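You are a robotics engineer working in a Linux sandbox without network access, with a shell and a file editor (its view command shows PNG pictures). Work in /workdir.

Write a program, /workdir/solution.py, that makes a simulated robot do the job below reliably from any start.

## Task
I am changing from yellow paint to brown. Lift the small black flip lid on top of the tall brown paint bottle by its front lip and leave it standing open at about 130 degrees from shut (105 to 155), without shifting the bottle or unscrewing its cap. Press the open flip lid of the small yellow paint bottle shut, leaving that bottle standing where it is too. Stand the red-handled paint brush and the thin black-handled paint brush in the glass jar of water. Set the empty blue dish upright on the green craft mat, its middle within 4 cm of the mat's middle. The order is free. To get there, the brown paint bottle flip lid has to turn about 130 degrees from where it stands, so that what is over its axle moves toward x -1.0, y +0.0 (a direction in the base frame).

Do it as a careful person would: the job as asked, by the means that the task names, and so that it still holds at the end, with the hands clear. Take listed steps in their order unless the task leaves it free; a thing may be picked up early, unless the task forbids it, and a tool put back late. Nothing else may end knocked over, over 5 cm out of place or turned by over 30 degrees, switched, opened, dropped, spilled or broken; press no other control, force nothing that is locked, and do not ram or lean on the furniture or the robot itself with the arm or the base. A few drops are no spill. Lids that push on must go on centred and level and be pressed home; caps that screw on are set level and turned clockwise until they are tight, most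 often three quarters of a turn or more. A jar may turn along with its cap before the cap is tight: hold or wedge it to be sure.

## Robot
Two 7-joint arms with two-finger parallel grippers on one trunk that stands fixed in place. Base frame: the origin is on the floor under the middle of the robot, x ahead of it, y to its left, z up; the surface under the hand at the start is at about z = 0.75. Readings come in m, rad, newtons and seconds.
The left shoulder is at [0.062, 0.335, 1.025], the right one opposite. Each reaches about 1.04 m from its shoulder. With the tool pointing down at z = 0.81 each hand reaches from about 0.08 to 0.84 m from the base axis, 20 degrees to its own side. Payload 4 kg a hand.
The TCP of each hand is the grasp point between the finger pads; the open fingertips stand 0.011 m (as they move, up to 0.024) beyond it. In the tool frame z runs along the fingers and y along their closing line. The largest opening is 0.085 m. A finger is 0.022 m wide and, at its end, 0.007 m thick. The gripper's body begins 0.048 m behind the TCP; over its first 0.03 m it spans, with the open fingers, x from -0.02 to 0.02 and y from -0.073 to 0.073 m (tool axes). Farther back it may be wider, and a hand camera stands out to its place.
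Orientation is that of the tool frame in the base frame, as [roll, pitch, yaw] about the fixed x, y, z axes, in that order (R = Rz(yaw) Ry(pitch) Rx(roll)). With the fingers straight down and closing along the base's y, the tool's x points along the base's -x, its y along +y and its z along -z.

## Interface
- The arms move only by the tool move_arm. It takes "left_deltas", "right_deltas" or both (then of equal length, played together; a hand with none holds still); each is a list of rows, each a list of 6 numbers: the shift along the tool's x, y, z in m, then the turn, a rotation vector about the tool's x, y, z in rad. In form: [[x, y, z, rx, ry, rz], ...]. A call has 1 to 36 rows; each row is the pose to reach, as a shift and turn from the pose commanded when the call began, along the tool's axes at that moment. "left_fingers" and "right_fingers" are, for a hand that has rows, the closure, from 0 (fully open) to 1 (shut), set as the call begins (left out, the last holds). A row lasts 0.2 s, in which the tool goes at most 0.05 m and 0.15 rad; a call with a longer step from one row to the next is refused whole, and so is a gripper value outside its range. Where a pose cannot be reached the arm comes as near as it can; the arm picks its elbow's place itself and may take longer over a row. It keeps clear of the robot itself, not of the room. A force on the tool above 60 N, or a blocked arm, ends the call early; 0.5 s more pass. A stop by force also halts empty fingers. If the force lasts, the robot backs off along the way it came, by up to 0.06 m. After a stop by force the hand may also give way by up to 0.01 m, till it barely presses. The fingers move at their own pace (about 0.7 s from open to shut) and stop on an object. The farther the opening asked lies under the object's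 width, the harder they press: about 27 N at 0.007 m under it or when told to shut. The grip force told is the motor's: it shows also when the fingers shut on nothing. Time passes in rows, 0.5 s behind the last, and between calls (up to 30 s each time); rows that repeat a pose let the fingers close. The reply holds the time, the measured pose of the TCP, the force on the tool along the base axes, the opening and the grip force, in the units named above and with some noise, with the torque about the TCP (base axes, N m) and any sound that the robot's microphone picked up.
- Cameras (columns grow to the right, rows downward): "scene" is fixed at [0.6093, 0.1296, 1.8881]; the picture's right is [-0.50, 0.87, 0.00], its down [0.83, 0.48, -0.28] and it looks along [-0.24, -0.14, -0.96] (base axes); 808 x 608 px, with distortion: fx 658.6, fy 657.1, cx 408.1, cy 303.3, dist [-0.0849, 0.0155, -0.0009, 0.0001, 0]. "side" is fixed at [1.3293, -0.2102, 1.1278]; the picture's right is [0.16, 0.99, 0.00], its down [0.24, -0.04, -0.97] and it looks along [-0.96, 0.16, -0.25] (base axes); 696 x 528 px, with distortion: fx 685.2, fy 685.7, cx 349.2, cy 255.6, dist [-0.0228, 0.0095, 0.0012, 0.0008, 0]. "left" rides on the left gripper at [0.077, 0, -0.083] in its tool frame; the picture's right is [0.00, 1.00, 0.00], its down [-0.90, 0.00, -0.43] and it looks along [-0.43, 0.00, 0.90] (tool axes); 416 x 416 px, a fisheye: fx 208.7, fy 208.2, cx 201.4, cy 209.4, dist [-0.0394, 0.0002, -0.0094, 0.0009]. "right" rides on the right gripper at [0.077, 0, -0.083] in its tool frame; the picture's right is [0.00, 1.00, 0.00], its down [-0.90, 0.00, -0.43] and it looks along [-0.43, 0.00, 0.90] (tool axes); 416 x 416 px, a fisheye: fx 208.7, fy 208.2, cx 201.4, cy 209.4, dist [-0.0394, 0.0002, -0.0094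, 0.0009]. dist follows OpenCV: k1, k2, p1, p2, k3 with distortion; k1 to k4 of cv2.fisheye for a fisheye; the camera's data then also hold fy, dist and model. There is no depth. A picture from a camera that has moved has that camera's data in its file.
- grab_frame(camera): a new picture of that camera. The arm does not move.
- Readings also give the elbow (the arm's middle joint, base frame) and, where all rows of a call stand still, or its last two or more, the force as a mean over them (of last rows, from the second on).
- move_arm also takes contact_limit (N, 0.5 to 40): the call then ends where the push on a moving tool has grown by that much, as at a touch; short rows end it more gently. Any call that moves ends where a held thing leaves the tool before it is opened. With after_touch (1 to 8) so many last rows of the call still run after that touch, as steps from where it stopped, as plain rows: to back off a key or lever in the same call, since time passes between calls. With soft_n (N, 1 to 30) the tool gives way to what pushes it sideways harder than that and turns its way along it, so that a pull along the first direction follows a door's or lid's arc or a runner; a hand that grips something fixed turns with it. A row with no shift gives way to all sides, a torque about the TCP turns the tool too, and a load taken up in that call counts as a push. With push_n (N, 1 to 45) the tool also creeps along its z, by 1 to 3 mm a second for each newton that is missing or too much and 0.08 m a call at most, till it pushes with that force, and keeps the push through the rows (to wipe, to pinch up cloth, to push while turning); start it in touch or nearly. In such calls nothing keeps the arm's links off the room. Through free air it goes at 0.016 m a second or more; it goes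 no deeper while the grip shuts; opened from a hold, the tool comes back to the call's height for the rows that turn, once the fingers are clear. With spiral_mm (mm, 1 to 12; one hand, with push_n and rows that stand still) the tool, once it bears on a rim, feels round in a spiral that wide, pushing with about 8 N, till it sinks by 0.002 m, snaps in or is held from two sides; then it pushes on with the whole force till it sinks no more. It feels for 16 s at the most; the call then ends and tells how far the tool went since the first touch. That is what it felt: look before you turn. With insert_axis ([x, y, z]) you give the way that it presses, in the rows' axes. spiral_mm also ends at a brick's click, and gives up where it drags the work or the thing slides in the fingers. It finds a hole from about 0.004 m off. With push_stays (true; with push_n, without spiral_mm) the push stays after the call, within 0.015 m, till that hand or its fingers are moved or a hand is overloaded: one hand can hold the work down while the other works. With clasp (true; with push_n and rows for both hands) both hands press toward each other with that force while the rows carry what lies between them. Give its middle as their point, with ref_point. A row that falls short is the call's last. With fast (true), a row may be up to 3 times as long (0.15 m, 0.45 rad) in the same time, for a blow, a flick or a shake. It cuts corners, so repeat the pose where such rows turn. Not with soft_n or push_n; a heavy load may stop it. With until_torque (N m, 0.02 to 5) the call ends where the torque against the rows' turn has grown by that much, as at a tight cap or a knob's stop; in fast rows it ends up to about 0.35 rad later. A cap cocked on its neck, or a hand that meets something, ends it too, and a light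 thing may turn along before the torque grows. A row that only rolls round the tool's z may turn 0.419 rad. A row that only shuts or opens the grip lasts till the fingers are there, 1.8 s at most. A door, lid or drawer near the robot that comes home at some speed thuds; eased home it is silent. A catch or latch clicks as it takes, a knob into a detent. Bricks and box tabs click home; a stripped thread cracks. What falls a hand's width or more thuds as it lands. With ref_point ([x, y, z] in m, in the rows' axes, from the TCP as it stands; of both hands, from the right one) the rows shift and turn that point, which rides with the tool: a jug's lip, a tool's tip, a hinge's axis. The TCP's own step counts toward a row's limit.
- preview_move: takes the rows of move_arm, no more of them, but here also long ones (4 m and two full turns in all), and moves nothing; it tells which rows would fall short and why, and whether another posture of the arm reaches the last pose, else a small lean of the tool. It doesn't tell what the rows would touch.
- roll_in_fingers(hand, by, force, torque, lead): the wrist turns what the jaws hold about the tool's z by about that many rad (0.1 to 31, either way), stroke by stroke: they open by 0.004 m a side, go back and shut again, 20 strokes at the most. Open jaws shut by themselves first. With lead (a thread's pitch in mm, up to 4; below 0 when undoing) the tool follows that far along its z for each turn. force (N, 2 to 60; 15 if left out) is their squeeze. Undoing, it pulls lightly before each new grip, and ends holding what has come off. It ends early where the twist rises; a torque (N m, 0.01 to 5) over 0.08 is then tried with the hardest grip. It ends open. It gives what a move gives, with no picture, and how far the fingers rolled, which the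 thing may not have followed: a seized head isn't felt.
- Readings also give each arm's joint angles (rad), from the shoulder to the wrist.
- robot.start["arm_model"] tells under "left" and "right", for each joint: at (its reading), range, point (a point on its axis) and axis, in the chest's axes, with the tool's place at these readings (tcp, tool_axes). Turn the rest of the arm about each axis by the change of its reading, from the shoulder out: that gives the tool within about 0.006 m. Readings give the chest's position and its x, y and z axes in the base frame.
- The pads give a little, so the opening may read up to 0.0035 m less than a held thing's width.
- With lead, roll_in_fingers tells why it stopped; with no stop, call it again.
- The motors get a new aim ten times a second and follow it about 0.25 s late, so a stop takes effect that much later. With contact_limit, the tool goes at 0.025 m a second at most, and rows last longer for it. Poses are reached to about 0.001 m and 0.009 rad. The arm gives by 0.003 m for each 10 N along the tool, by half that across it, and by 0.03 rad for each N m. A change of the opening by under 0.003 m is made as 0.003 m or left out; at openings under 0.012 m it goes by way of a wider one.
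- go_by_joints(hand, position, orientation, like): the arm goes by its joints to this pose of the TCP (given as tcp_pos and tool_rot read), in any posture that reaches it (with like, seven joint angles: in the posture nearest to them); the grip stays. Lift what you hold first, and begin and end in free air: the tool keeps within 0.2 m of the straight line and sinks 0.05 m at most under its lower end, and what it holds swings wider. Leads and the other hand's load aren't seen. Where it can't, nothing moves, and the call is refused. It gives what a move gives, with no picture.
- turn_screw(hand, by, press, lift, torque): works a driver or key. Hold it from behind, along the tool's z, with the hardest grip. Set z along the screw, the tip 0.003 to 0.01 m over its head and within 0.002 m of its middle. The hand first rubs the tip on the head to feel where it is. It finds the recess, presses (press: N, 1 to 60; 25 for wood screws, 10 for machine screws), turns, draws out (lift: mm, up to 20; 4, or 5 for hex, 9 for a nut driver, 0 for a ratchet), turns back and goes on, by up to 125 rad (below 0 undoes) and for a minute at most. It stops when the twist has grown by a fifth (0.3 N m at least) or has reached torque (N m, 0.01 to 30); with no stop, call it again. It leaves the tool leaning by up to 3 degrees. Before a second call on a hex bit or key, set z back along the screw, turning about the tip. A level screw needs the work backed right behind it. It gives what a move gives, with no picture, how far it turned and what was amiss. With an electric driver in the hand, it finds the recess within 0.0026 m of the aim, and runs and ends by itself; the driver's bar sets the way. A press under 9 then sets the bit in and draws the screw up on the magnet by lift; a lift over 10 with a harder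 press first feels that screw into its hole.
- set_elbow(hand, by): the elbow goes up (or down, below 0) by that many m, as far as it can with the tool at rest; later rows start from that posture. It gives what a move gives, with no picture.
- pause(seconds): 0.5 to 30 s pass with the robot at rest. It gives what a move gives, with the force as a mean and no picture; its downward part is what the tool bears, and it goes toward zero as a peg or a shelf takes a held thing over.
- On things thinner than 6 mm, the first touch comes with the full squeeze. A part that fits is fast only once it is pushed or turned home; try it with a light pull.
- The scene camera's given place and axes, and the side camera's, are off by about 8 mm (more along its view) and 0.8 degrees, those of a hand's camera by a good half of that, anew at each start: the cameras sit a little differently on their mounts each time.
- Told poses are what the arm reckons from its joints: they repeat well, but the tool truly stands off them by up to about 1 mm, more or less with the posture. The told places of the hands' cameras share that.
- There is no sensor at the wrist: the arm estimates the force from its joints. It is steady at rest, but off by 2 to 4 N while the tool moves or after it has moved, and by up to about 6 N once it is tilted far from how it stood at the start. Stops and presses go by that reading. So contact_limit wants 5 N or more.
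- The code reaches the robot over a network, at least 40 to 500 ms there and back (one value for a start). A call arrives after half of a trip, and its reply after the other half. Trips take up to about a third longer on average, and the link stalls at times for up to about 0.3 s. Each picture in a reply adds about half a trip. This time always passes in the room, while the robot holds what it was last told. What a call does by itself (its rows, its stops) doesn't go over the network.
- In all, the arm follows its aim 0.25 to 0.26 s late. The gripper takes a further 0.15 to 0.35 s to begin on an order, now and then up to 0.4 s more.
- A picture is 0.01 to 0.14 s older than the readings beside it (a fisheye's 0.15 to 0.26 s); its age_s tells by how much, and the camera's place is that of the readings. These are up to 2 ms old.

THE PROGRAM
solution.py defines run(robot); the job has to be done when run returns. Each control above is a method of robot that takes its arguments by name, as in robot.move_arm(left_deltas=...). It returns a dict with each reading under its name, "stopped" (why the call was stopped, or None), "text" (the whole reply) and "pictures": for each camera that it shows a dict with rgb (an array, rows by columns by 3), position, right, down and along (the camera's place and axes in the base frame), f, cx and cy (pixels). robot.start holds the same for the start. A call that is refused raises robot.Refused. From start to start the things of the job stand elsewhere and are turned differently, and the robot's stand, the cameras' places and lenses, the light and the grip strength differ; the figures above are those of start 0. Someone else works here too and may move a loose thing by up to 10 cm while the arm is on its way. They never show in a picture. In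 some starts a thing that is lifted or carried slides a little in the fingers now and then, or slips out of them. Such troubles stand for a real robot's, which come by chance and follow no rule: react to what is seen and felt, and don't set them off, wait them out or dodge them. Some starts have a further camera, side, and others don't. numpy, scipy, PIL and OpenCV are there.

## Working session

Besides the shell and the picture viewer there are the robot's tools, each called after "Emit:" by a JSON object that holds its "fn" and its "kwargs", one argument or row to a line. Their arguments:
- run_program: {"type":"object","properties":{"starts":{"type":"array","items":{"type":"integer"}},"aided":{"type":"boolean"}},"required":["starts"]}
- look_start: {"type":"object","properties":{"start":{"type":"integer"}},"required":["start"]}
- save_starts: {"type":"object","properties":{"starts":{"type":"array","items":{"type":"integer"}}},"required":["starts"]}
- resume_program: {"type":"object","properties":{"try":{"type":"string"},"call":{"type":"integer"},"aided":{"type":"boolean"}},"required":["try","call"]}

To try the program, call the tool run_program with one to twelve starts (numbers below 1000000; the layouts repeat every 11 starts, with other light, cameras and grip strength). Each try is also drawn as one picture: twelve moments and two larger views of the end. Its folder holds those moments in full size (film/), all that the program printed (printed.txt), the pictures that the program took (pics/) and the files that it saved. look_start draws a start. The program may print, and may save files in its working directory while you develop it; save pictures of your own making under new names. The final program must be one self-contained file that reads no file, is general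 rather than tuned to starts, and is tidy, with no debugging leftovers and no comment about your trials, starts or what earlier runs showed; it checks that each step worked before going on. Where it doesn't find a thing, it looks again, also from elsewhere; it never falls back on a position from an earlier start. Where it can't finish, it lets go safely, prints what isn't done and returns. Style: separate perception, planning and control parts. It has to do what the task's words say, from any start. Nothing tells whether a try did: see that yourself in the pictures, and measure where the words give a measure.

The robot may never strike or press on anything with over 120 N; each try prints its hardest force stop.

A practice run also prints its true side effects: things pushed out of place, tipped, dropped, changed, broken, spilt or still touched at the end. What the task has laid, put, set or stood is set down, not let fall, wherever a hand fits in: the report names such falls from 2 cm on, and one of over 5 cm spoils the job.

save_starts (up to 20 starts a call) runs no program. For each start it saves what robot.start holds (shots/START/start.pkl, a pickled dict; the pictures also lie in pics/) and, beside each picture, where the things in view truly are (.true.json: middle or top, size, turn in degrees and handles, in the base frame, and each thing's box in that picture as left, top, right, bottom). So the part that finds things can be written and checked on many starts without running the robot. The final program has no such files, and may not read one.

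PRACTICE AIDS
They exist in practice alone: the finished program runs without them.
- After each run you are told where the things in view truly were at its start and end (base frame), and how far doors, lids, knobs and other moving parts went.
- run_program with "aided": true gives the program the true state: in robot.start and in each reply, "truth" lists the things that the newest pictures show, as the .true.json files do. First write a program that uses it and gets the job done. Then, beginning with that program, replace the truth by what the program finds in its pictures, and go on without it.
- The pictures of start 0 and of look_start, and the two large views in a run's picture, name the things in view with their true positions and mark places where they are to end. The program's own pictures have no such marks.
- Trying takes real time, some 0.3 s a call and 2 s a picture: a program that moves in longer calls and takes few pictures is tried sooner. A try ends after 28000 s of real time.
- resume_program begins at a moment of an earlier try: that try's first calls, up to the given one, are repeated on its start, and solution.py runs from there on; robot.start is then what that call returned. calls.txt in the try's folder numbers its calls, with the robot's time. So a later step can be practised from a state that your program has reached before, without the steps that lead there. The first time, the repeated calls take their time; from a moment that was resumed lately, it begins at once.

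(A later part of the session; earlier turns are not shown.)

```bash
cd /workdir; cat src/b_view.py
```

```text
# ======================================================================================
# Perception
# ======================================================================================

CAMERA = pose([0.077, 0.0, -0.083], frame([-0.4304, 0.0, 0.9026], [0.0, 1.0, 0.0]))
WORKSPACE = (0.55, 0.0), (0.42, 0.68)
TABLE_COLOUR = np.array([140.0, 112.0, 92.0])
LUMA = np.array([0.3, 0.55, 0.15], np.float32)


class Lens:
    """How a hand's camera truly sits on its mount."""

    def __init__(self):
        self.mount = np.eye(4)


class View:
    """A picture from a hand's fisheye camera."""

    def __init__(self, picture, lens, tcp):
        self.raw = np.ascontiguousarray(picture["rgb"], np.uint8)
        self.tool = pose(tcp, frame(picture["along"], picture["right"]) @ CAMERA[:3, :3].T)
        self.focal = np.array([picture["f"], picture.get("fy", picture["f"])])
        self.middle = np.array([picture["cx"], picture["cy"]]) + 0.5
        self.bend = np.array(picture["dist"][:4], float)
        self.lens = lens
        self.nudge = np.eye(4)
        self.gain = np.ones(3, np.float32)

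    @property
    def pose(self):
        return self.tool @ CAMERA @ self.lens.mount @ self.nudge

    @property
    def eye(self):
        return self.pose[:3, 3]

    def local(self, points):
        return (np.asarray(points) - self.eye) @ self.pose[:3, :3]

    def project(self, points):
        local = self.local(points)
        off = np.hypot(local[..., 0], local[..., 1])
        angle = np.arctan2(off, local[..., 2])
        square, k = angle * angle, self.bend
        bent = angle * (1 + square * (k[0] + square * (k[1] + square * (k[2] + square * k[3]))))
        return local[..., :2] * (bent / np.maximum(off, 1e-9))[..., None] * self.focal + self.middle

    def shows(self, pixels):
        """Whether pixels lie in the image circle and above the gripper."""
        across, down = np.moveaxis(pixels - self.middle, -1, 0) / self.focal[0]
        inside = (pixels.min(-1) > 2) & (pixels[..., 0] < self.raw.shape[1] - 3)
        return inside & (np.hypot(across, down) < 0.98) & (down < 0.11)

    def colours(self, pixels):
        count = pixels.size // 2
        block = np.resize(pixels.astype(np.float32), (count // 256 + 1, 256, 2))
        colours = cv2.remap(self.raw, block, None, cv2.INTER_LINEAR).reshape(-1, 3)[:count]
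        return colours.reshape(*pixels.shape[:-1], 3) * self.gain

    def sample(self, points):
        """Colours where the points appear, and whether each of them does."""
        pixels = self.project(points)
        return self.colours(pixels), self.shows(pixels)


class Plan:
    """A level grid; rows run along y and columns along x."""

    def __init__(self, centre, reach, cell):
        self.cell = cell
        half = np.ceil(np.broadcast_to(reach, 2) / cell)
        self.corner = np.asarray(centre)[:2] - half * cell
        self.shape = tuple((2 * half[::-1] + 1).astype(int))

    def point(self, row, column, z):
        row, column, z = np.broadcast_arrays(row, column, z)
        return np.stack([self.corner[0] + column * self.cell, self.corner[1] + row * self.cell, z], -1)

    def points(self, z):
        return self.point(*np.indices(self.shape), z)

    def read(self, image, points, outside=0):
        column, row = np.moveaxis((np.asarray(points)[..., :2] - self.corner) / self.cell, -1, 0)
        return ndimage.map_coordinates(image.astype(np.float32), [row, column], order=1, cval=outside)


def blur(image, sigma):
    return cv2.GaussianBlur(np.asarray(image, np.float32), (0, 0), sigma)


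def ramp(value, zero, one):
    return np.clip((value - zero) / (one - zero), 0, 1)


def shrink(mask, cells):
    return cv2.distanceTransform(mask.astype(np.uint8), cv2.DIST_L2, 3) > cells


def fused(views, points, within=0.33):
    """The median colour that the nearer views give each point, and how many of them show it."""
    stack = np.full((len(views), *points.shape), np.inf, np.float32)
    for view, layer in zip(views, stack):
        near = apart(points, view.eye) < within
        if near.any():
            colours, seen = view.sample(points[near])
            layer[near] = np.where(seen[:, None], colours, np.inf)
    stack.sort(0)
    count = np.isfinite(stack[..., :1]).sum(0, keepdims=True)
    middle = sum(np.take_along_axis(stack, np.maximum(i, 0), 0)[0] for i in ((count - 1) // 2, count // 2)) / 2
    return np.where(count[0] > 0, middle, TABLE_COLOUR).astype(np.float32), count[0, ..., 0]


def matched_rays(views, table):
    """Spots that two views share, as columns: view, other view, the ray in the one's axes, in the other's."""
    plan = Plan(*WORKSPACE, 0.0015)
    floor, patterns, masks = plan.points(table), [], []
    for view in views:
        colours, seen = view.sample(floor)
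        grey = np.log(colours @ LUMA + 10)
        patterns.append((128 + 127 * np.tanh(4 * (blur(grey, 0.8) - blur(grey, 5)))).astype(np.uint8))
        masks.append(shrink(seen & (apart(floor, view.eye) < 0.33), 9))
    matches = []
    for a, b in itertools.combinations(range(len(views)), 2):
        shared = (masks[a] & masks[b]).astype(np.uint8)
        here = cv2.goodFeaturesToTrack(patterns[a], 150, 0.02, 8, mask=shared, blockSize=7)
        if here is None:
            continue
        there = cv2.calcOpticalFlowPyrLK(patterns[a], patterns[b], here, None, winSize=(15, 15), maxLevel=2)[0]
        for p, q in zip(here[:, 0].tolist(), there[:, 0].tolist()):
            if not (0 < q[0] < plan.shape[1] - 1 and 0 < q[1] < plan.shape[0] - 1):
                continue
            ends = ((a, p), (b, q))
            patches = [cv2.getRectSubPix(patterns[i], (15, 15), spot) for i, spot in ends]
            if cv2.matchTemplate(*patches, cv2.TM_CCOEFF_NORMED)[0, 0] > 0.85:
                matches.append((a, b, *[unit(views[i].local(plan.point(spot[1], spot[0], table))) for i, spot in ends]))
    return [np.array(column) for column in zip(*matches)]


def fingertip_rays(views):
    """The rays, in the camera's axes, to the inner edges of the open fingertips, which stay dark in all views."""
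    x, y = np.meshgrid(np.arange(-0.004, 0.003, 0.0005), np.arange(0.026, 0.058, 0.0001), indexing="ij")
    first, rays = views[0], []
    light = np.sort([view.raw @ LUMA for view in views], 0)[len(views) // 2:].mean(0)
    for side in (1, -1):
        points = carry(first.tool, np.stack([x, side * y, np.full_like(x, fingertip(FULL_OPENING))], -1))
        profile = cv2.remap(light, first.project(points).astype(np.float32), None, cv2.INTER_CUBIC).mean(0)
        edge = np.argmin(ndimage.gaussian_filter1d(profile, 8, order=1))
        rays.append(first.local(carry(first.tool, [0, side * y[0, edge], fingertip(FULL_OPENING)])))
    return np.array(rays)


def calibrate(views, table):
    """Sets the lenses so that the views agree with each other; returns the table's height."""
    lenses = list(dict.fromkeys(view.lens for view in views))
    spread = np.r_[np.tile([0.006] * 3 + [0.01] * 3, len(lenses)), np.tile([0.0005] * 3 + [0.001] * 3, len(views))]

    def crossings(values, a, b, rays_a, rays_b):
        changes = [pose(v[:3], turn(v[3:])) for v in (values * spread).reshape(-1, 6)]
        for lens, change in zip(lenses, changes):
            lens.mount = change
        for view, change in zip(views, changes[len(lenses):]):
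            view.nudge = change
        poses = np.array([view.pose for view in views])
        one, other = (np.einsum("nij,nj->ni", poses[i, :3, :3], rays) for i, rays in ((a, rays_a), (b, rays_b)))
        base, normal = poses[b, :3, 3] - poses[a, :3, 3], np.cross(one, other)
        sine = norm(normal) + 1e-6
        depth = (np.cross(base, other) * normal).sum(1) / sine ** 2
        return (base * normal).sum(1) / sine, poses[a, 2, 3] + one[:, 2] * depth, sine

    def finger_miss(view, rays):
        camera = CAMERA @ view.lens.mount
        rays = rays @ camera[:3, :3].T
        ends = camera[:3, 3] + rays * (fingertip(FULL_OPENING) - camera[2, 3]) / rays[:, 2:]
        return ends[:, 1].mean()

    def misfit(values, matches, fingers, scale):
        miss = crossings(values, *matches)[0] / scale
        off_centre = np.array([finger_miss(*finger) for finger in fingers]) / 0.001
        return np.r_[0.5 * np.sign(miss) * np.sqrt(np.log1p(miss ** 2)), 6 * np.arctan(off_centre), values]

    values = np.zeros(len(spread))
    for scale in (0.001, 0.0003):
        matches = matched_rays(views, table)
        if not matches:
            return table
        fingers = [(own[0], fingertip_rays(own)) for own in ([v for v in views if v.lens is lens] for lens in lenses)]
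        values = least_squares(misfit, values, args=(matches, fingers, scale), max_nfev=12).x
        miss, heights, sine = crossings(values, *matches)
        heights = heights[(sine > 0.25) & (np.abs(miss) < 2 * scale) & (np.abs(heights - table) < 0.03)]
        if len(heights) > 50:
            table = float(np.percentile(heights, 6))
    return table


def foreign(colours, tint=0.09, shade=0.5):
    """How far colours are from the table's, in light or shade; below 1 passes for table."""
    ratio = np.log((colours + 8) / (TABLE_COLOUR + 8)).astype(np.float32)
    light = ratio.mean(-1)
    return np.maximum(norm(ratio - light[..., None]) / tint, np.maximum(light / 0.25, -light / shade))


def commonest(values):
    """The densest spot among rows of log colours."""
    peak = np.median(values, 0)
    for width in (0.3, 0.2, 0.12, 0.12):
        peak = np.average(values, 0, np.exp(-(norm(values - peak) / width) ** 2) + 1e-12)
    return peak


class Mosaic:
    """The table from above, fused from the survey's views, with the table at its usual colour."""

    def __init__(self, views, table):
        self.table = table
        self.plan = Plan(WORKSPACE[0], np.add(WORKSPACE[1], 0.1), 0.002)
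        self.floor = self.plan.points(table + 0.002)
        middle = Plan(WORKSPACE[0], (0.25, 0.35), 0.005).points(table)
        for lens in dict.fromkeys(view.lens for view in views):
            own = [view for view in views if view.lens is lens]
            colours, count = fused(own, middle, 0.4)
            gain = TABLE_COLOUR / np.exp(commonest(np.log(colours[count > 1] + 1)))
            for view in own:
                view.gain = (view.gain * gain).astype(np.float32)
        for _ in range(2):
            self.colours, self.count = fused(views, self.floor, 0.4)
            for view in views:
                self.match(view)

    def match(self, view):
        """Sets a view's gain so that it agrees with the mosaic."""
        floor = self.floor[::2, ::2]
        colours, seen = view.sample(floor)
        seen &= (self.count[::2, ::2] > 2) & (apart(floor, view.eye) < 2 * (view.eye[2] - self.table))
        if seen.sum() > 200:
            ratio = np.log((self.colours[::2, ::2][seen] + 1) / (colours[seen] + 1))
            view.gain = (view.gain * np.exp(commonest(ratio))).astype(np.float32)


def standing_heights(views, mosaic):
    """The height of whatever stands on the table, on the tall side, by carving with the views' outlines."""
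    flat, size = np.log(mosaic.colours + 20), mosaic.plan.shape
    unlike, layers = np.zeros((len(views), *size), np.float32), np.zeros((len(views), *size, 2), np.float32)
    near = np.zeros(unlike.shape, bool)
    for i, view in enumerate(views):
        colours, shown = view.sample(mosaic.floor)
        distance = apart(mosaic.floor, view.eye)
        unlike[i] = np.minimum(norm(blur(np.log(colours + 20) - flat, 0.8)) / 0.3, 1)
        near[i], seen = shown & (distance < 0.4), shown & (distance < 0.55)
        layers[i] = np.dstack([ramp(foreign(colours), 0.6, 1.0) * seen, seen])
    raised = ramp(blur(unlike.sum(0, where=near) / np.maximum(near.sum(0), 1), 2), 0.42, 0.54) * (foreign(mosaic.colours) > 1)
    for layer, difference in zip(layers, unlike):
        layer[..., 0] *= np.maximum(ramp(difference, 0.5, 0.9), raised)
    plan, levels, shares = Plan(*WORKSPACE, 0.004), np.arange(0.006, 0.18, 0.006), []
    for level in levels:
        points, total = plan.points(mosaic.table + level), 0
        for view, layer in zip(views, layers):
            height = view.eye[2] - mosaic.table
            behind = view.eye[:2] + (points[..., :2] - view.eye[:2]) * (height - 0.002) / (height - level)
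            cells = ((behind - mosaic.plan.corner) / mosaic.plan.cell).astype(np.float32)
            total = total + cv2.remap(layer, cells, None, cv2.INTER_LINEAR)
        shares.append(total[..., 0] / np.maximum(total[..., 1], 3))
    support = np.cumsum(np.array(shares) - 0.75, 0)
    heights = np.where(support.max(0) > 0.3, levels[support.argmax(0)], 0)
    return plan, ndimage.median_filter(heights, 3)
```

```bash
cd /workdir; cat src/b_wfind.py src/b_xbrush.py
```

```text
def log_ratio(colours, a, b):
    return np.log((colours[..., a] + 8) / (colours[..., b] + 8))


def blackness(colours):
    warmth = log_ratio(colours, 0, 2)
    return ramp(colours @ LUMA + 90 * np.clip(warmth, 0, 1), 125, 75) * ramp(np.abs(warmth), 0.75, 0.35)


def yellowness(colours):
    return ramp(log_ratio(colours, 0, 2), 0.55, 0.8) * ramp(colours @ LUMA, 80, 120)


def pinkness(colours):
    return ramp(log_ratio(colours, 0, 1) - log_ratio(colours, 1, 2), 0.04, 0.12) * ramp(colours @ LUMA, 90, 125)


def blueness(colours):
    return ramp(log_ratio(colours, 2, 0), -0.15, 0.25) * ramp(log_ratio(colours, 2, 1), -0.08, 0.05)


def deep_blueness(colours):
    return blueness(colours) * ramp(log_ratio(colours, 2, 1), 0.11, 0.18)


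def greenness(colours):
    return ramp(log_ratio(colours, 1, 0), 0.25, 0.45) * ramp(log_ratio(colours, 1, 2), -0.02, 0.05) * ramp(
        log_ratio(colours, 1, 2), 0.35, 0.25)


def lightness(colours):
    return np.log(colours @ LUMA + 10)


def darkness(colours):
    return -lightness(colours)


def redness(colours):
    return log_ratio(colours, 0, 1)


def lack_of_red(colours):
    return -np.log(colours[..., 0] + 10)


def agreed(views, points, likeness):
    """The mean likeness that the nearer views give each point."""
    total = count = 0
    for view in views:
        colours, seen = view.sample(points)
        seen &= apart(points, view.eye) < 1.3 * (view.eye[2] - points[..., 2])
        total, count = total + likeness(colours) * seen, count + seen
    return total / np.maximum(count, min(3, len(views)))


def ring_mean(image, plan, inner, outer):
    """For each cell, the image's mean between two distances from it."""
    reach = int(outer / plan.cell) + 2
    distance = np.hypot(*np.mgrid[-reach:reach + 1, -reach:reach + 1])
    kernel = np.clip(np.minimum(distance - inner / plan.cell, outer / plan.cell - distance) + 0.5, 0, 1)
    return cv2.filter2D(image.astype(np.float32), -1, kernel / kernel.sum(), borderType=cv2.BORDER_CONSTANT)


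def peak(score, plan, z):
    row, column = np.unravel_index(score.argmax(), score.shape)
    return plan.point(row, column, z), float(score[row, column])


def climb(score, steps):
    """The changes, about as large as these steps, that make the score highest."""
    simplex = np.vstack([np.zeros(len(steps)), np.eye(len(steps))])
    options = dict(initial_simplex=simplex, xatol=0.03, fatol=np.inf, maxfev=100 * len(steps))
    return minimize(lambda x: -score(x * steps), simplex[0], method="Nelder-Mead", options=options).x * steps


class Outlines:
    """Scores the outline of convex solids against a colour in several views."""

    SIZE = 256

    def __init__(self, views, centre, reach, likeness):
        self.crops = []
        for view in views:
            middle = view.project(centre)
            if view.shows(middle):
                scale = 2 * reach / norm(centre - view.eye) * view.focal[0] / self.SIZE
                corner = middle - scale * self.SIZE / 2
                pixels = corner + scale * np.indices((self.SIZE,) * 2)[::-1].transpose(1, 2, 0)
                vote = ((2 * likeness(view.colours(pixels)) - 1) * view.shows(pixels)).astype(np.float32)
                self.crops.append((view, corner, scale, vote))

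    def measure(self, solids):
        """For each view, the votes inside the outline and its area."""
        out = []
        for view, corner, scale, vote in self.crops:
            mask = np.zeros(vote.shape, np.uint8)
            for solid in solids:
                hull = cv2.convexHull(np.round((view.project(solid) - corner) / scale * 16).astype(np.int32))
                cv2.fillConvexPoly(mask, hull, 1, cv2.LINE_8, 4)
            area = cv2.countNonZero(mask)
            out.append((cv2.mean(vote, mask)[0] * area, max(area, 1)))
        return np.reshape(out, (-1, 2))

    def score(self, solids):
        return self.measure(solids)[:, 0].sum()

    def shares(self, solids):
        votes, areas = self.measure(solids).T
        return (votes / areas + 1) / 2


@dataclass(frozen=True)
class Dish:
    foot: np.ndarray
    radius, FOOT_RADIUS, HEIGHT = 0.036, 0.024, 0.029

    def shifted(self, by):
        return Dish(self.foot + by)

    def solids(self):
        return [np.vstack([circle(self.foot, self.FOOT_RADIUS), circle(self.foot + UP * self.HEIGHT, self.radius)])]


def find_dish(views, table, centre, reach):
    plan = Plan(centre, reach, 0.002)
    points = plan.points(table + 0.8 * Dish.HEIGHT)
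    inside = ring_mean(agreed(views, points, deep_blueness), plan, -1, 0.03)
    spot, score = peak(inside - ring_mean(agreed(views, points, blueness), plan, 0.042, 0.05), plan, table)
    if score < 0.4:
        return None
    outlines = Outlines(views, spot + UP * 0.02, 0.06, blueness)
    change = climb(lambda d: outlines.score(Dish(spot + [*d, 0]).solids()), np.full(2, 0.003))
    return Dish(spot + [*change, 0])


@dataclass(frozen=True)
class Jar:
    foot: np.ndarray
    radius, RIM, HEIGHT, FLOOR = 0.035, 0.030, 0.095, 0.007

    @property
    def mouth(self):
        return self.foot + UP * self.HEIGHT

    def solids(self):
        return [np.vstack([circle(self.foot, self.radius), circle(self.mouth, self.radius)])]


def find_jar(views, table, centre, reach):
    """The glass shows by its rim: a thin dark ring that the views agree on at the jar's height."""
    plan, total, count = Plan(centre, reach, 0.0015), 0, 0
    points = plan.points(table + Jar.HEIGHT - 0.001)
    cells = np.indices(plan.shape, np.float32)[::-1].transpose(1, 2, 0)
    for view in views:
        colours, seen = view.sample(points)
        shade, arcs = blur(darkness(colours), 0.6), 0
        for way in circle(np.zeros(3), 1 / plan.cell, 28)[:, :2].astype(np.float32):
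            inner, rim, outer = (cv2.remap(shade, cells + way * (Jar.RIM + off), None, cv2.INTER_LINEAR)
                                 for off in (-0.004, 0, 0.004))
            arcs = arcs + np.tanh((rim - np.maximum(inner, outer)) / 0.1) / 28
        weight = shrink(seen, Jar.RIM / plan.cell) * ramp(apart(points, view.eye) / (view.eye[2] - points[..., 2]), 1.2, 0.5)
        total, count = total + np.maximum(arcs, 0) * weight, count + weight
    score = total / np.maximum(count, 0.6 * min(len(views), 3))
    spot, best = peak(score, plan, table)
    return Jar(spot) if best > 0.3 else None


@dataclass(frozen=True)
class Mat:
    foot: np.ndarray
    SIZE, HEIGHT = (0.216, 0.166), 0.002

    def solids(self):
        return []


def find_mat(views, table, centre, reach):
    """Fits the mat's rectangle to the green, so that a covered part doesn't move its middle."""
    plan = Plan(centre, reach, 0.003)
    green = greenness(fused(views, plan.points(table + 0.002), 0.4)[0]).astype(np.float32)
    offsets, best = Plan((0, 0), 0.15, plan.cell).points(0.0), (None, 0.0)
    for angle in rad(np.arange(0, 180, 3)):
        inside = (np.abs(offsets @ turn([0, 0, angle]))[..., :2] < np.divide(Mat.SIZE, 2)).all(-1)
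        score = cv2.filter2D(green, -1, inside / inside.sum(), borderType=cv2.BORDER_CONSTANT)
        best = max(best, peak(score, plan, table), key=lambda found: found[1])
    return Mat(best[0]) if best[1] > 0.4 else None


@dataclass(frozen=True)
class Bottle:
    """A paint bottle; front is the bearing of its shut lid's lip, and swing how far the lid stands open."""
    radius: float
    shoulder: float
    cap_radius: float
    cap_top: float
    hinge: float
    colour: object
    foot: np.ndarray = None
    front: float = 0.0
    swing: float = 0.0
    LID, LIP, WIDEST = 0.005, 0.0022, rad(165)

    @property
    def pivot(self):
        return self.foot + UP * self.cap_top - heading(self.front) * self.hinge

    def on_lid(self, points, swing):
        """Points given from the pivot of the shut lid (ahead, left, up), once it has swung open so far."""
        return carry(pose(self.pivot, turn([0, 0, self.front]) @ turn([0, -swing, 0])), points)

    def top(self):
        cap = [circle(self.foot + UP * (self.cap_top - drop), self.cap_radius) for drop in (0, 0.014)]
        lid = [circle([self.hinge, 0, rise], self.cap_radius) for rise in (0, self.LID)]
        lip = itertools.product((self.hinge, self.hinge + self.cap_radius + self.LIP), (-0.005, 0.005), (0.002, 0.004))
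        strap = itertools.product((self.hinge - self.cap_radius - 0.0007, self.hinge), (-0.004, 0.004), (0, 0.003))
        return [np.vstack(cap)] + [self.on_lid(part, self.swing) for part in (np.vstack(lid), list(lip), list(strap))]

    def solids(self):
        return [np.vstack([circle(self.foot + UP * z, self.radius) for z in (0, self.shoulder)])] + self.top()


BROWN = Bottle(radius=0.026, shoulder=0.126, cap_radius=0.0132, cap_top=0.146, hinge=0.0143, colour=pinkness)
YELLOW = Bottle(radius=0.017, shoulder=0.072, cap_radius=0.012, cap_top=0.092, hinge=0.0123, colour=yellowness)


def find_bottle(kind, views, table, centre, reach):
    """A black cap at the bottle's height, over a shoulder of its colour."""
    plan = Plan(centre, reach, 0.002)
    black = agreed(views, plan.points(table + kind.cap_top), blackness)
    cap = ring_mean(black, plan, -1, 0.8 * kind.cap_radius) - ring_mean(black, plan, 0.022, 0.03)
    body = agreed(views, plan.points(table + kind.shoulder), kind.colour)
    body = ring_mean(body, plan, kind.cap_radius, kind.radius)
    spot, score = peak(cap * ramp(body, 0, 0.3), plan, table)
    return replace(kind, foot=spot) if score > 0.3 else None


def fit_lid(bottle, views, fronts):
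    """The bottle with its place, its lid's bearing (near one of fronts) and its swing fitted to close views."""
    table, outlines = bottle.foot[2], Outlines(views, bottle.foot + UP * bottle.cap_top, 0.045, blackness)
    plain = outlines.shares(bottle.top()[:1]) > 0.6
    outlines.crops = list(itertools.compress(outlines.crops, plain))
    if len(outlines.crops) < 2:
        return None

    def changed(start, d):
        foot = at_height(start.foot + d[:3], np.clip(start.foot[2] + d[2], table - 0.0015, table + 0.0015))
        return replace(start, foot=foot, front=start.front + d[3], swing=min(abs(start.swing + d[4]), Bottle.WIDEST))

    def refined(start):
        steps = np.array([0.001, 0.001, 0.001, 0.15, 0.15])
        return changed(start, climb(lambda d: outlines.score(changed(start, d).top()), steps))

    def best(options):
        return max(options, key=lambda option: outlines.score(option.top()))

    swings = rad(np.arange(0, 180, 15))
    for _ in range(2):
        bottle = refined(best(replace(bottle, front=front, swing=swing) for front in fronts for swing in swings))
    if len(fronts) > 1:
        about = replace(bottle, front=bottle.front + np.pi, foot=bottle.foot + heading(bottle.front) * 0.0005)
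        bottle = best([bottle, refined(about)])
    return bottle


@dataclass(frozen=True)
class Brush:
    """A paint brush, or an array of guesses at one; axis runs from the bristles' tip to the handle's end."""
    length: float
    head: float
    thick: float
    thin: float
    colour: object
    tip: np.ndarray = None
    axis: np.ndarray = None
    LYING = 0.004

    @property
    def foot(self):
        return self.at(self.length / 2)

    def at(self, along):
        return self.tip + np.asarray(along)[..., None] * self.axis

    def girth(self, along):
        """The radius at this distance from the tip."""
        return np.interp(along, [self.head + 0.02, self.length], [self.thick / 2, self.thin / 2])

    def moved(self, T):
        return replace(self, tip=carry(T, self.tip), axis=T[:3, :3] @ self.axis)

    def shifted(self, by):
        return replace(self, tip=self.tip + by)

    def solids(self):
        across = frame(self.axis, [0.3, 0.5, 0.8]).T
        return [np.vstack([self.at(end) + circle(np.zeros(3), self.girth(end), 4) @ across for end in (0, self.length)])]


RED = Brush(length=0.19, head=0.05, thick=0.010, thin=0.005, colour=redness)
BLACK = Brush(length=0.18, head=0.05, thick=0.0075, thin=0.0035, colour=lack_of_red)


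def ridge(middle, one_side, other_side):
    return np.tanh((middle - np.maximum(one_side, other_side)) / 0.2)


def brush_marks(brush, view, along):
    """How much each place along the brush stands out from both its sides as it should, and whether it shows."""
    spine = brush.at(along)
    aside = unit(np.cross(brush.axis, spine - view.eye))
    wide = brush.girth(along) + np.where(along < 0.02, 0.007, 0.003)
    colours, seen = view.sample(spine + np.multiply.outer([0, -0.35, 0.35, -1, 1], aside * wide[:, None]))
    value = np.where(along < brush.head, lightness(colours), brush.colour(colours))
    return ridge(value[:3].mean(0), value[3], value[4]), seen.all(0)


def brush_score(brush, views, start=0.002, step=0.002, share=1.0):
    """How well the views show this brush, up to 1; of its length, this share has to be in sight."""
    along, scores = np.arange(start, brush.length, step), []
    for view in views:
        marks, seen = brush_marks(brush, view, along)
        scores.append(np.mean(marks * seen, -1) / np.maximum(np.mean(seen, -1), share))
    return np.mean(scores, 0)


def spot_brushes(kind, views, plan, z):
    """The few best thin level bars of the handle's colour that run on into a light head."""
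    colours, count = fused(views, plan.points(z))
    shown = shrink(count >= min(len(views), 2), 6)
    layers = blur(np.dstack([kind.colour(colours), lightness(colours), ramp(colours @ LUMA, 200, 160), shown]), 0.7)
    side = int(np.hypot(*plan.shape))
    handle, head = int((kind.length - kind.head) / plan.cell), int(kind.head / plan.cell)
    flank, found = round((kind.thick / 2 + 0.003) / plan.cell), []
    for angle in rad(np.arange(0, 180, 2)):
        R = turn([0, 0, angle])[:2, :2]
        warp = np.column_stack([R, np.array(plan.shape[::-1]) / 2 - R @ [side / 2, side / 2]])
        turned = cv2.warpAffine(layers, warp, (side, side), flags=cv2.INTER_LINEAR | cv2.WARP_INVERSE_MAP)
        sides = np.roll(turned, flank, 0), np.roll(turned, -flank, 0)
        marks = ridge(turned, *sides) * np.minimum(*sides)[..., 3:]
        marks[..., 0] *= 0.5 + 0.5 * np.maximum(*sides)[..., 2]
        bars = [cv2.blur(marks[..., i], (size, 1)) for i, size in enumerate((handle, head))]
        for way in (1, -1):
            score = np.roll(bars[0], -way * ((handle + head) // 2), 1) * (0.25 + np.maximum(bars[1], 0))
            row, column = np.unravel_index(score.argmax(), score.shape)
            x, y = warp @ [column - way * head / 2, row, 1]
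            found.append((score[row, column], replace(kind, tip=plan.point(y, x, z), axis=way * heading(angle))))
    best = []
    for score, brush in sorted(found, key=lambda option: -option[0]):
        if score > 0.15 and all(apart(brush.tip, other.tip) > 0.025 or brush.axis @ other.axis < 0.95 for other in best):
            best.append(brush)
    return best[:3]


def find_brush(kind, views, table, centre, reach):
    """A brush that lies on the table or, if that fits plainly better, on something low."""
    plan, best, most = Plan(centre, np.add(reach, kind.length / 4), 0.0015), None, 0.56
    for rise in (Brush.LYING, 0.015, 0.03):
        for guess in spot_brushes(kind, views, plan, table + rise):
            near = [view for view in views if apart(view.eye, guess.foot) < 0.2]
            flat = replace(guess, tip=at_height(guess.tip, table + Brush.LYING))
            for start, level, doubt in ((flat, True, 0), (guess, False, 0.07)) if near else ():
                brush = fit_brush(start, near, level)
                score = brush_score(brush, near) - doubt
                if score > most and brush.at([0, kind.length])[:, 2].min() > table - 0.003:
                    best, most = brush, score
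        if most > 0.72:
            break
    return best


def fit_brush(brush, views, level=True):
    """A lying brush fitted closely to the views; if level, the heights of its ends stay."""
    aside = unit(np.cross(UP, brush.axis))

    def changed(d):
        rises = (0, 0) if level else d[3:]
        tip = brush.tip + aside * d[0] + brush.axis * d[2] + UP * rises[0]
        end = brush.at(brush.length + d[2]) + aside * d[1] + UP * rises[1]
        return replace(brush, tip=tip, axis=unit(end - tip))

    steps = np.array([0.0015, 0.0015, 0.003] + [0.003, 0.003] * (not level))
    return changed(climb(lambda d: brush_score(changed(d), views), steps))


def find_standing(kind, views, jar):
    """A brush that stands on the jar's floor and leans on its rim."""
    floor, start = jar.foot + UP * Jar.FLOOR, kind.head + 0.02
    lean, skew, out = (grid.reshape(-1, 1) for grid in np.meshgrid(
        rad(np.arange(0, 360, 3)), rad(np.arange(-60, 61, 10)), (0.008, 0.017, 0.025)))
    tips = floor - heading(lean + skew) * out[..., None]
    crossings = jar.mouth + heading(lean) * (Jar.RIM - 0.006)
    best = brush_score(replace(kind, tip=tips, axis=unit(crossings - tips)), views, start, 0.004).argmax()

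    def changed(d):
        off = tips[best, 0] + [*d[:2], 0] - floor
        tip = floor + unit(off) * min(norm(off), Jar.RIM)
        return replace(kind, tip=tip, axis=unit(crossings[best, 0] + [*d[2:], 0] - tip))

    brush = changed(climb(lambda d: brush_score(changed(d), views, start), np.array([0.003, 0.003, 0.001, 0.001])))
    return brush if brush_score(brush, views, start) > 0.55 else None


def finger_room(brush, views, along):
    """For each place along a lying brush, the bare width left and right of it over a finger's breadth."""
    run, off = np.arange(-0.02, brush.length + 0.02, 0.001), np.arange(0.0015, 0.025, 0.0005)
    aside, rooms = unit(np.cross(UP, brush.axis)), []
    bleeding = np.interp(off, [0.003, 0.009], [1.0, 0.25])
    for side in (1, -1):
        points = brush.at(run)[:, None] + side * aside * (brush.girth(run)[:, None] + off)[..., None]
        taken = blur(foreign(fused(views, points)[0], tint=bleeding, shade=1.3), 1) > 1
        taken[:, :3] &= taken[:, 3:4]
        taken[:, -1] = True
        room = ndimage.median_filter(off[taken.argmax(1)], 3)
        rooms.append(np.interp(along, run, ndimage.minimum_filter1d(room, 25)))
    return np.array(rooms)


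BRUSHES = {"red brush": RED, "black brush": BLACK}
FINDERS = {
    "yellow bottle": partial(find_bottle, YELLOW), "brown bottle": partial(find_bottle, BROWN),
    "dish": find_dish, "mat": find_mat, "jar": find_jar,
    **{name: partial(find_brush, kind) for name, kind in BRUSHES.items()},
}


class Scene:
    """What is known of the table: the job's things by name, and everything else as clutter."""

    def __init__(self, views, table):
        self.table = calibrate(views, table)
        self.mosaic = Mosaic(views, self.table)
        self.things = {name: finder(views, self.table, *WORKSPACE) for name, finder in FINDERS.items()}
        plan, heights = standing_heights(views, self.mosaic)
        floor = plan.points(self.table)
        for thing in self.things.values():
            if hasattr(thing, "radius"):
                heights[apart(floor, thing.foot) < thing.radius + 0.008] = 0
        self.clutter = np.vstack([floor[heights > level] + UP * level for level in np.arange(0.004, 0.18, 0.006)])
        bare = (blur(foreign(self.mosaic.colours), 1) < 0.9) & (self.mosaic.count > 2)
        self.elbow_room = cv2.distanceTransform(bare.astype(np.uint8), cv2.DIST_L2, 5) * self.mosaic.plan.cell

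    def surfaces(self, without):
        """Points on everything that stands on the table but the one thing."""
        solids = [solid for name, thing in self.things.items() if thing and name != without for solid in thing.solids()]
        return np.vstack([self.clutter] + [np.linspace(*np.split(solid, 2), 40).reshape(-1, 3) for solid in solids])

    def bare_round(self, points):
        """How far the bare table reaches round these points."""
        return self.mosaic.plan.read(self.elbow_room, points)
```

```bash
cd /workdir; cat tools/debug.py tools/build.sh tools/dv.py tools/ed.py tools/only_lids.py tools/lg.sh; ls; ls runs 2>/dev/null | tail -20; cat /tmp/b1.py
```

```text
# ---------------------------------------------------------------- development wrapper
import sys, time, pickle, traceback
np.set_printoptions(precision=4, suppress=True, linewidth=200)
class _Log:
    def append(self, s):
        with open('log.txt', 'a') as f: f.write(s + '\n')
_LOG, _SHOTS, _STATE, _TRUTH = _Log(), [], {'n': 0}, {}
_CAP = 800
def _where():
    names = [f.name for f in traceback.extract_stack() if f.name in Job.__dict__ or f.name in Arm.__dict__]
    return '>'.join(n for n in names if n not in ('run', 'complete', 'call', 'play', 'look_from'))
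_call = Arm.call
def call(self, name, **a):
    _STATE['n'] += 1
    try: r = _call(self, name, **a)
    except Fault as f:
        _LOG.append(f"{_STATE['n']} {self.hand} {name} {_where()} REFUSED {f}"); raise
    if _STATE['n'] > _CAP: raise KeyError('too many calls')
    moved = []
    for t in r.get('truth') or []:
        o = _TRUTH.get(t['name']); _TRUTH[t['name']] = t
        if o and (norm(np.subtract(o['centre'], t['centre'])) > 0.0005 or abs(o.get('tilt', 0) - t.get('tilt', 0)) > 0.5):
            moved.append(f"{t['name'][:5]}~{t['name'][-3:]} {t['centre']} {t.get('tilt', t.get('now'))}")
    if moved: _LOG.append('      TRUE ' + '; '.join(moved))
    if self.trail or name == 'move_arm' and 'take' in _where():
        for t in r.get('truth') or []:
            if ('brush' in t['name'] and 'jar' not in t['name'] or 'dish' in t['name']) and norm(np.subtract(t['centre'], self.pose[:3, 3])) < 0.09:
                _LOG.append(f"      HELD {t['name'][:5]} {(carry(np.linalg.inv(self.pose), t['centre']) * 1000).round(0)} tilt {t.get('tilt')}")
    if name == 'grab_frame':
        p = {k: v for k, v in r['pictures'][self.hand].items()}
        p['rgb'] = cv2.imencode('.png', np.asarray(p['rgb'], np.uint8))[1]
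        _SHOTS.append(dict(p, hand=self.hand, T=self.pose, tag=_where(), n=_STATE['n'], truth=dict(_TRUTH), width=float(self.read('grip_width'))))
    if name not in ('pause', 'grab_frame'):
        txt = [l[:150] for l in r['text'].split('\n') if not l.startswith(('left_', 'right_', 'time', 'chest')) and 'joints allow' not in l and 'every row' not in l]
        _LOG.append(f"{_STATE['n']} t{self.readings['time']:.0f} {self.hand[0]} {name[:4]} {_where()} {self.pose[:3,3]} F{self.read('force')} w{self.read('grip_width')} {txt or ''}")
    return r
Arm.call = call
_look = Job.look
def look(self, arm):
    v = _look(self, arm)
    _SHOTS[-1].update(gain=v.gain, mount=v.lens.mount, things={k: _plain(t) for k, t in self.scene.things.items()} if self.scene else {})
    return v
Job.look = look
def _plain(t): return t and {k: v for k, v in t.__dict__.items() if k in ('foot', 'tip', 'axis', 'front', 'swing')}
def _spy(owner, name, show):
    old = getattr(owner, name) if owner else globals()[name]
    def new(*a, **k):
        t0 = time.process_time(); r = old(*a, **k); _LOG.append(f"   # {name} {show(r, *a)} ({time.process_time() - t0:.0f}s)"); return r
    setattr(owner, name, new) if owner else globals().__setitem__(name, new)
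_spy(Job, 'find', lambda r, s, n, *a: f"{n} {_plain(s.scene.things[n])}")
_spy(Job, 'lid_swing', lambda r, s, n, *a: f"{n} {r:.0f} front {np.degrees(s.scene.things[n].front):.0f} {s.scene.things[n].foot}")
_spy(Job, 'is_standing', lambda r, s, n: f"{n} {r} {_plain(s.scene.things[n])}")
_spy(Job, 'plan', lambda w, *a: f"{w.hand} cost {w.cost:.3f} z0 {w.poses[0][:3,2].round(2)} end {w.poses[-1][:3,3].round(3)} z {w.poses[-1][:3,2].round(2)}")
_spy(None, 'best_pinch', lambda p, *a: f"{p.along:.3f} open {p.opening:.4f} off {p.offset:.4f} slack {p.slack:.4f}")
_print = print
def print(*a):
    _LOG.append('!!! ' + ' '.join(map(str, a))); _print(f"[{_STATE['n']}]", *[str(x)[:130] for x in a])
_run = run
def run(robot):
    t0 = time.time()
    try: _run(robot); print('real %.0f cpu %.0f' % (time.time() - t0, time.process_time()))
    except Exception: print(traceback.format_exc()[-200:]); _LOG.append(traceback.format_exc())
    finally:
        pickle.dump(dict(shots=_SHOTS), open('data.pkl', 'wb'))
#!/bin/bash
cd /workdir
python3 - "$@" <<'P'
import glob,sys
parts=[open(f).read().strip('\n') for f in sorted(glob.glob('src/[a-e]_*.py'))]
s='\n\n\n'.join(parts)+'\n'
if len(sys.argv)>1: s+=open('tools/debug.py').read()+''.join(open(f).read() for f in sys.argv[2:])
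open('solution.py','w').write(s); compile(s,'solution.py','exec'); print(s.count('\n'),'lines')
P
import pickle,glob,sys,time,os
os.chdir('/workdir')
for f in sorted(glob.glob('/workdir/src/[a-e]_*.py')): exec(compile(open(f).read(),f,'exec'))
sys.path.insert(0,'/workdir/tools')
from mont import mont
from PIL import Image
np.set_printoptions(precision=4,suppress=True,linewidth=170)
def u8(a): return np.clip(a,0,255).astype(np.uint8)
def load(run):
    d=pickle.load(open(glob.glob(f'/workdir/runs/{run}*')[0]+'/data.pkl','rb')); L={h:Lens() for h in SIDE}; V=[]
    for s in d['shots']:
        s['rgb']=cv2.imdecode(s['rgb'],1)
        v=View(s,L[s['hand']],s['T'][:3,3]); v.hand=s['hand']; v.tag=s['tag']; v.T=s['T']; v.truth=s['truth']; v.n=s['n']; v.things=s.get('things'); v.width=s['width']
        if s.get('things'): v.gain=s['gain']; L[s['hand']].mount=s['mount']
        V.append(v)
    return V
def scene(run,fresh=False):
    V=load(run); f=f'/tmp/sc2_{run}.pkl'; S=[v for v in V if not v.things]
    if fresh or not os.path.exists(f):
        for v in V: v.lens.mount=np.eye(4)
        sc=Scene(S,0.75); pickle.dump((sc,[(v.lens.mount,v.nudge,v.gain) for v in S]),open(f,'wb'))
    sc,st=pickle.load(open(f,'rb'))
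    for v,(m,n,g) in zip(S,st): v.lens.mount,v.nudge,v.gain=m,n,g
    return sc,V
def kin():
    st=pickle.load(open('/workdir/shots/0/start.pkl','rb')); return {h:Kinematics(st,h) for h in SIDE}
def crop(v,p,r,size=200,solids=()):
    m=v.project(np.array(p,float)); s=2*r/norm(np.array(p)-v.eye)*v.focal[0]/size; c=m-s*size/2
    px=(c+s*np.indices((size,size))[::-1].transpose(1,2,0)).astype(np.float32)
    im=np.ascontiguousarray(u8(cv2.remap(v.raw,px,None,cv2.INTER_CUBIC)*v.gain))
    for S in solids: cv2.polylines(im,[cv2.convexHull(np.round((v.project(S)-c)/s).astype(np.int32))],True,(0,255,0),1)
    cv2.putText(im,str(v.n),(2,12),0,0.4,(255,255,0),1)
    return im
def sheet(ims,cols,name='/workdir/view/s.png'):
    ims=list(ims); ims+=[np.zeros_like(ims[0])]*(-len(ims)%cols)
    Image.fromarray(np.vstack([np.hstack(ims[i:i+cols]) for i in range(0,len(ims),cols)])).save(name)
def sub(f,*pairs):
    f='/workdir/'+f; s=open(f).read()
    for a,b in zip(pairs[::2],pairs[1::2]):
        assert s.count(a)==1,(s.count(a),a[:80]); s=s.replace(a,b)
    open(f,'w').write(s)
def between(f,a,b,new):
    """replace from the start of a up to (not including) b"""
    f='/workdir/'+f; s=open(f).read(); assert s.count(a)==1,(s.count(a),a); i=s.index(a); j=s.index(b,i+1) if b else len(s)
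    open(f,'w').write(s[:i]+new+s[j:])
_init = Job.__init__
def _only(self, robot):
    _init(self, robot); self.steps = {k: v for k, v in self.steps.items() if 'lid' in k}
Job.__init__ = _only
for _n in BRUSHES: del FINDERS[_n]
_CAP = 260
#!/bin/bash
# lg.sh run from to
python3 - "$@" <<'P'
import sys,glob,re
f=glob.glob('/workdir/runs/'+sys.argv[1]+'*/log.txt')[0]; a,b=int(sys.argv[2]),int(sys.argv[3]); n=0
for l in open(f):
    m=re.match(r'(\d+) ',l)
    if m: n=int(m.group(1))
    if a<=n<=b and not (m and ('>find>' in l or 'survey' in l or '>park>' in l or ' prev ' in l and 'short' not in l) and 'REFUSED' not in l):
        l=re.sub(r'stopped in row (\d+) \(\w+ hand\): the force on the tool changed[^\']*',r'TOUCH\1',l.rstrip())
        print(re.sub(r'\s+',' ',l).replace('array','').replace('np.float64','')[:230])
P
pics
runs
shots
solution.py
src
start0
tools
view
012_start30
012_start44
012_start47
013_start47
014_start47
015_start47
016_start101
016_start102
016_start103
016_start58
017_start102
017_start104
017_start105
017_start106
017_start107
017_start108
017_start109
017_start110
017_start111
017_start112
exec(open('/workdir/tools/dv.py').read())
NM={'red':'flat paint brush','black':'round paint brush'}
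for run in sys.argv[1:]:
    V=load(run); W=[v for v in V if 'stand_brush>find' in v.tag and 'survey' not in v.tag]; seen=set()
    for i in range(0,len(W)-3,4):
        G=W[i:i+4]; T=G[-1].truth; mid=G[2].eye
        for nm,kind in (('red',RED),('black',BLACK)):
            t=T[NM[nm]]; c=np.array(t['centre']); key=(nm,tuple(c.round(2)),tuple(mid.round(2)))
            if key in seen: continue
            seen.add(key); t0=time.time(); b=find_brush(kind,G,0.7504,mid,0.2)
            near=b and [v for v in G if apart(v.eye,b.foot)<0.2]
            print(run[9:],G[0].n,nm,'true d %.2f z %.3f'%(apart(c,mid),c[2]),'->',b and ('err %s dz %.3f score %.2f'%(((b.foot-c)*1000).round(),b.axis[2],brush_score(b,near))),'%.0fs'%(time.time()-t0))
```

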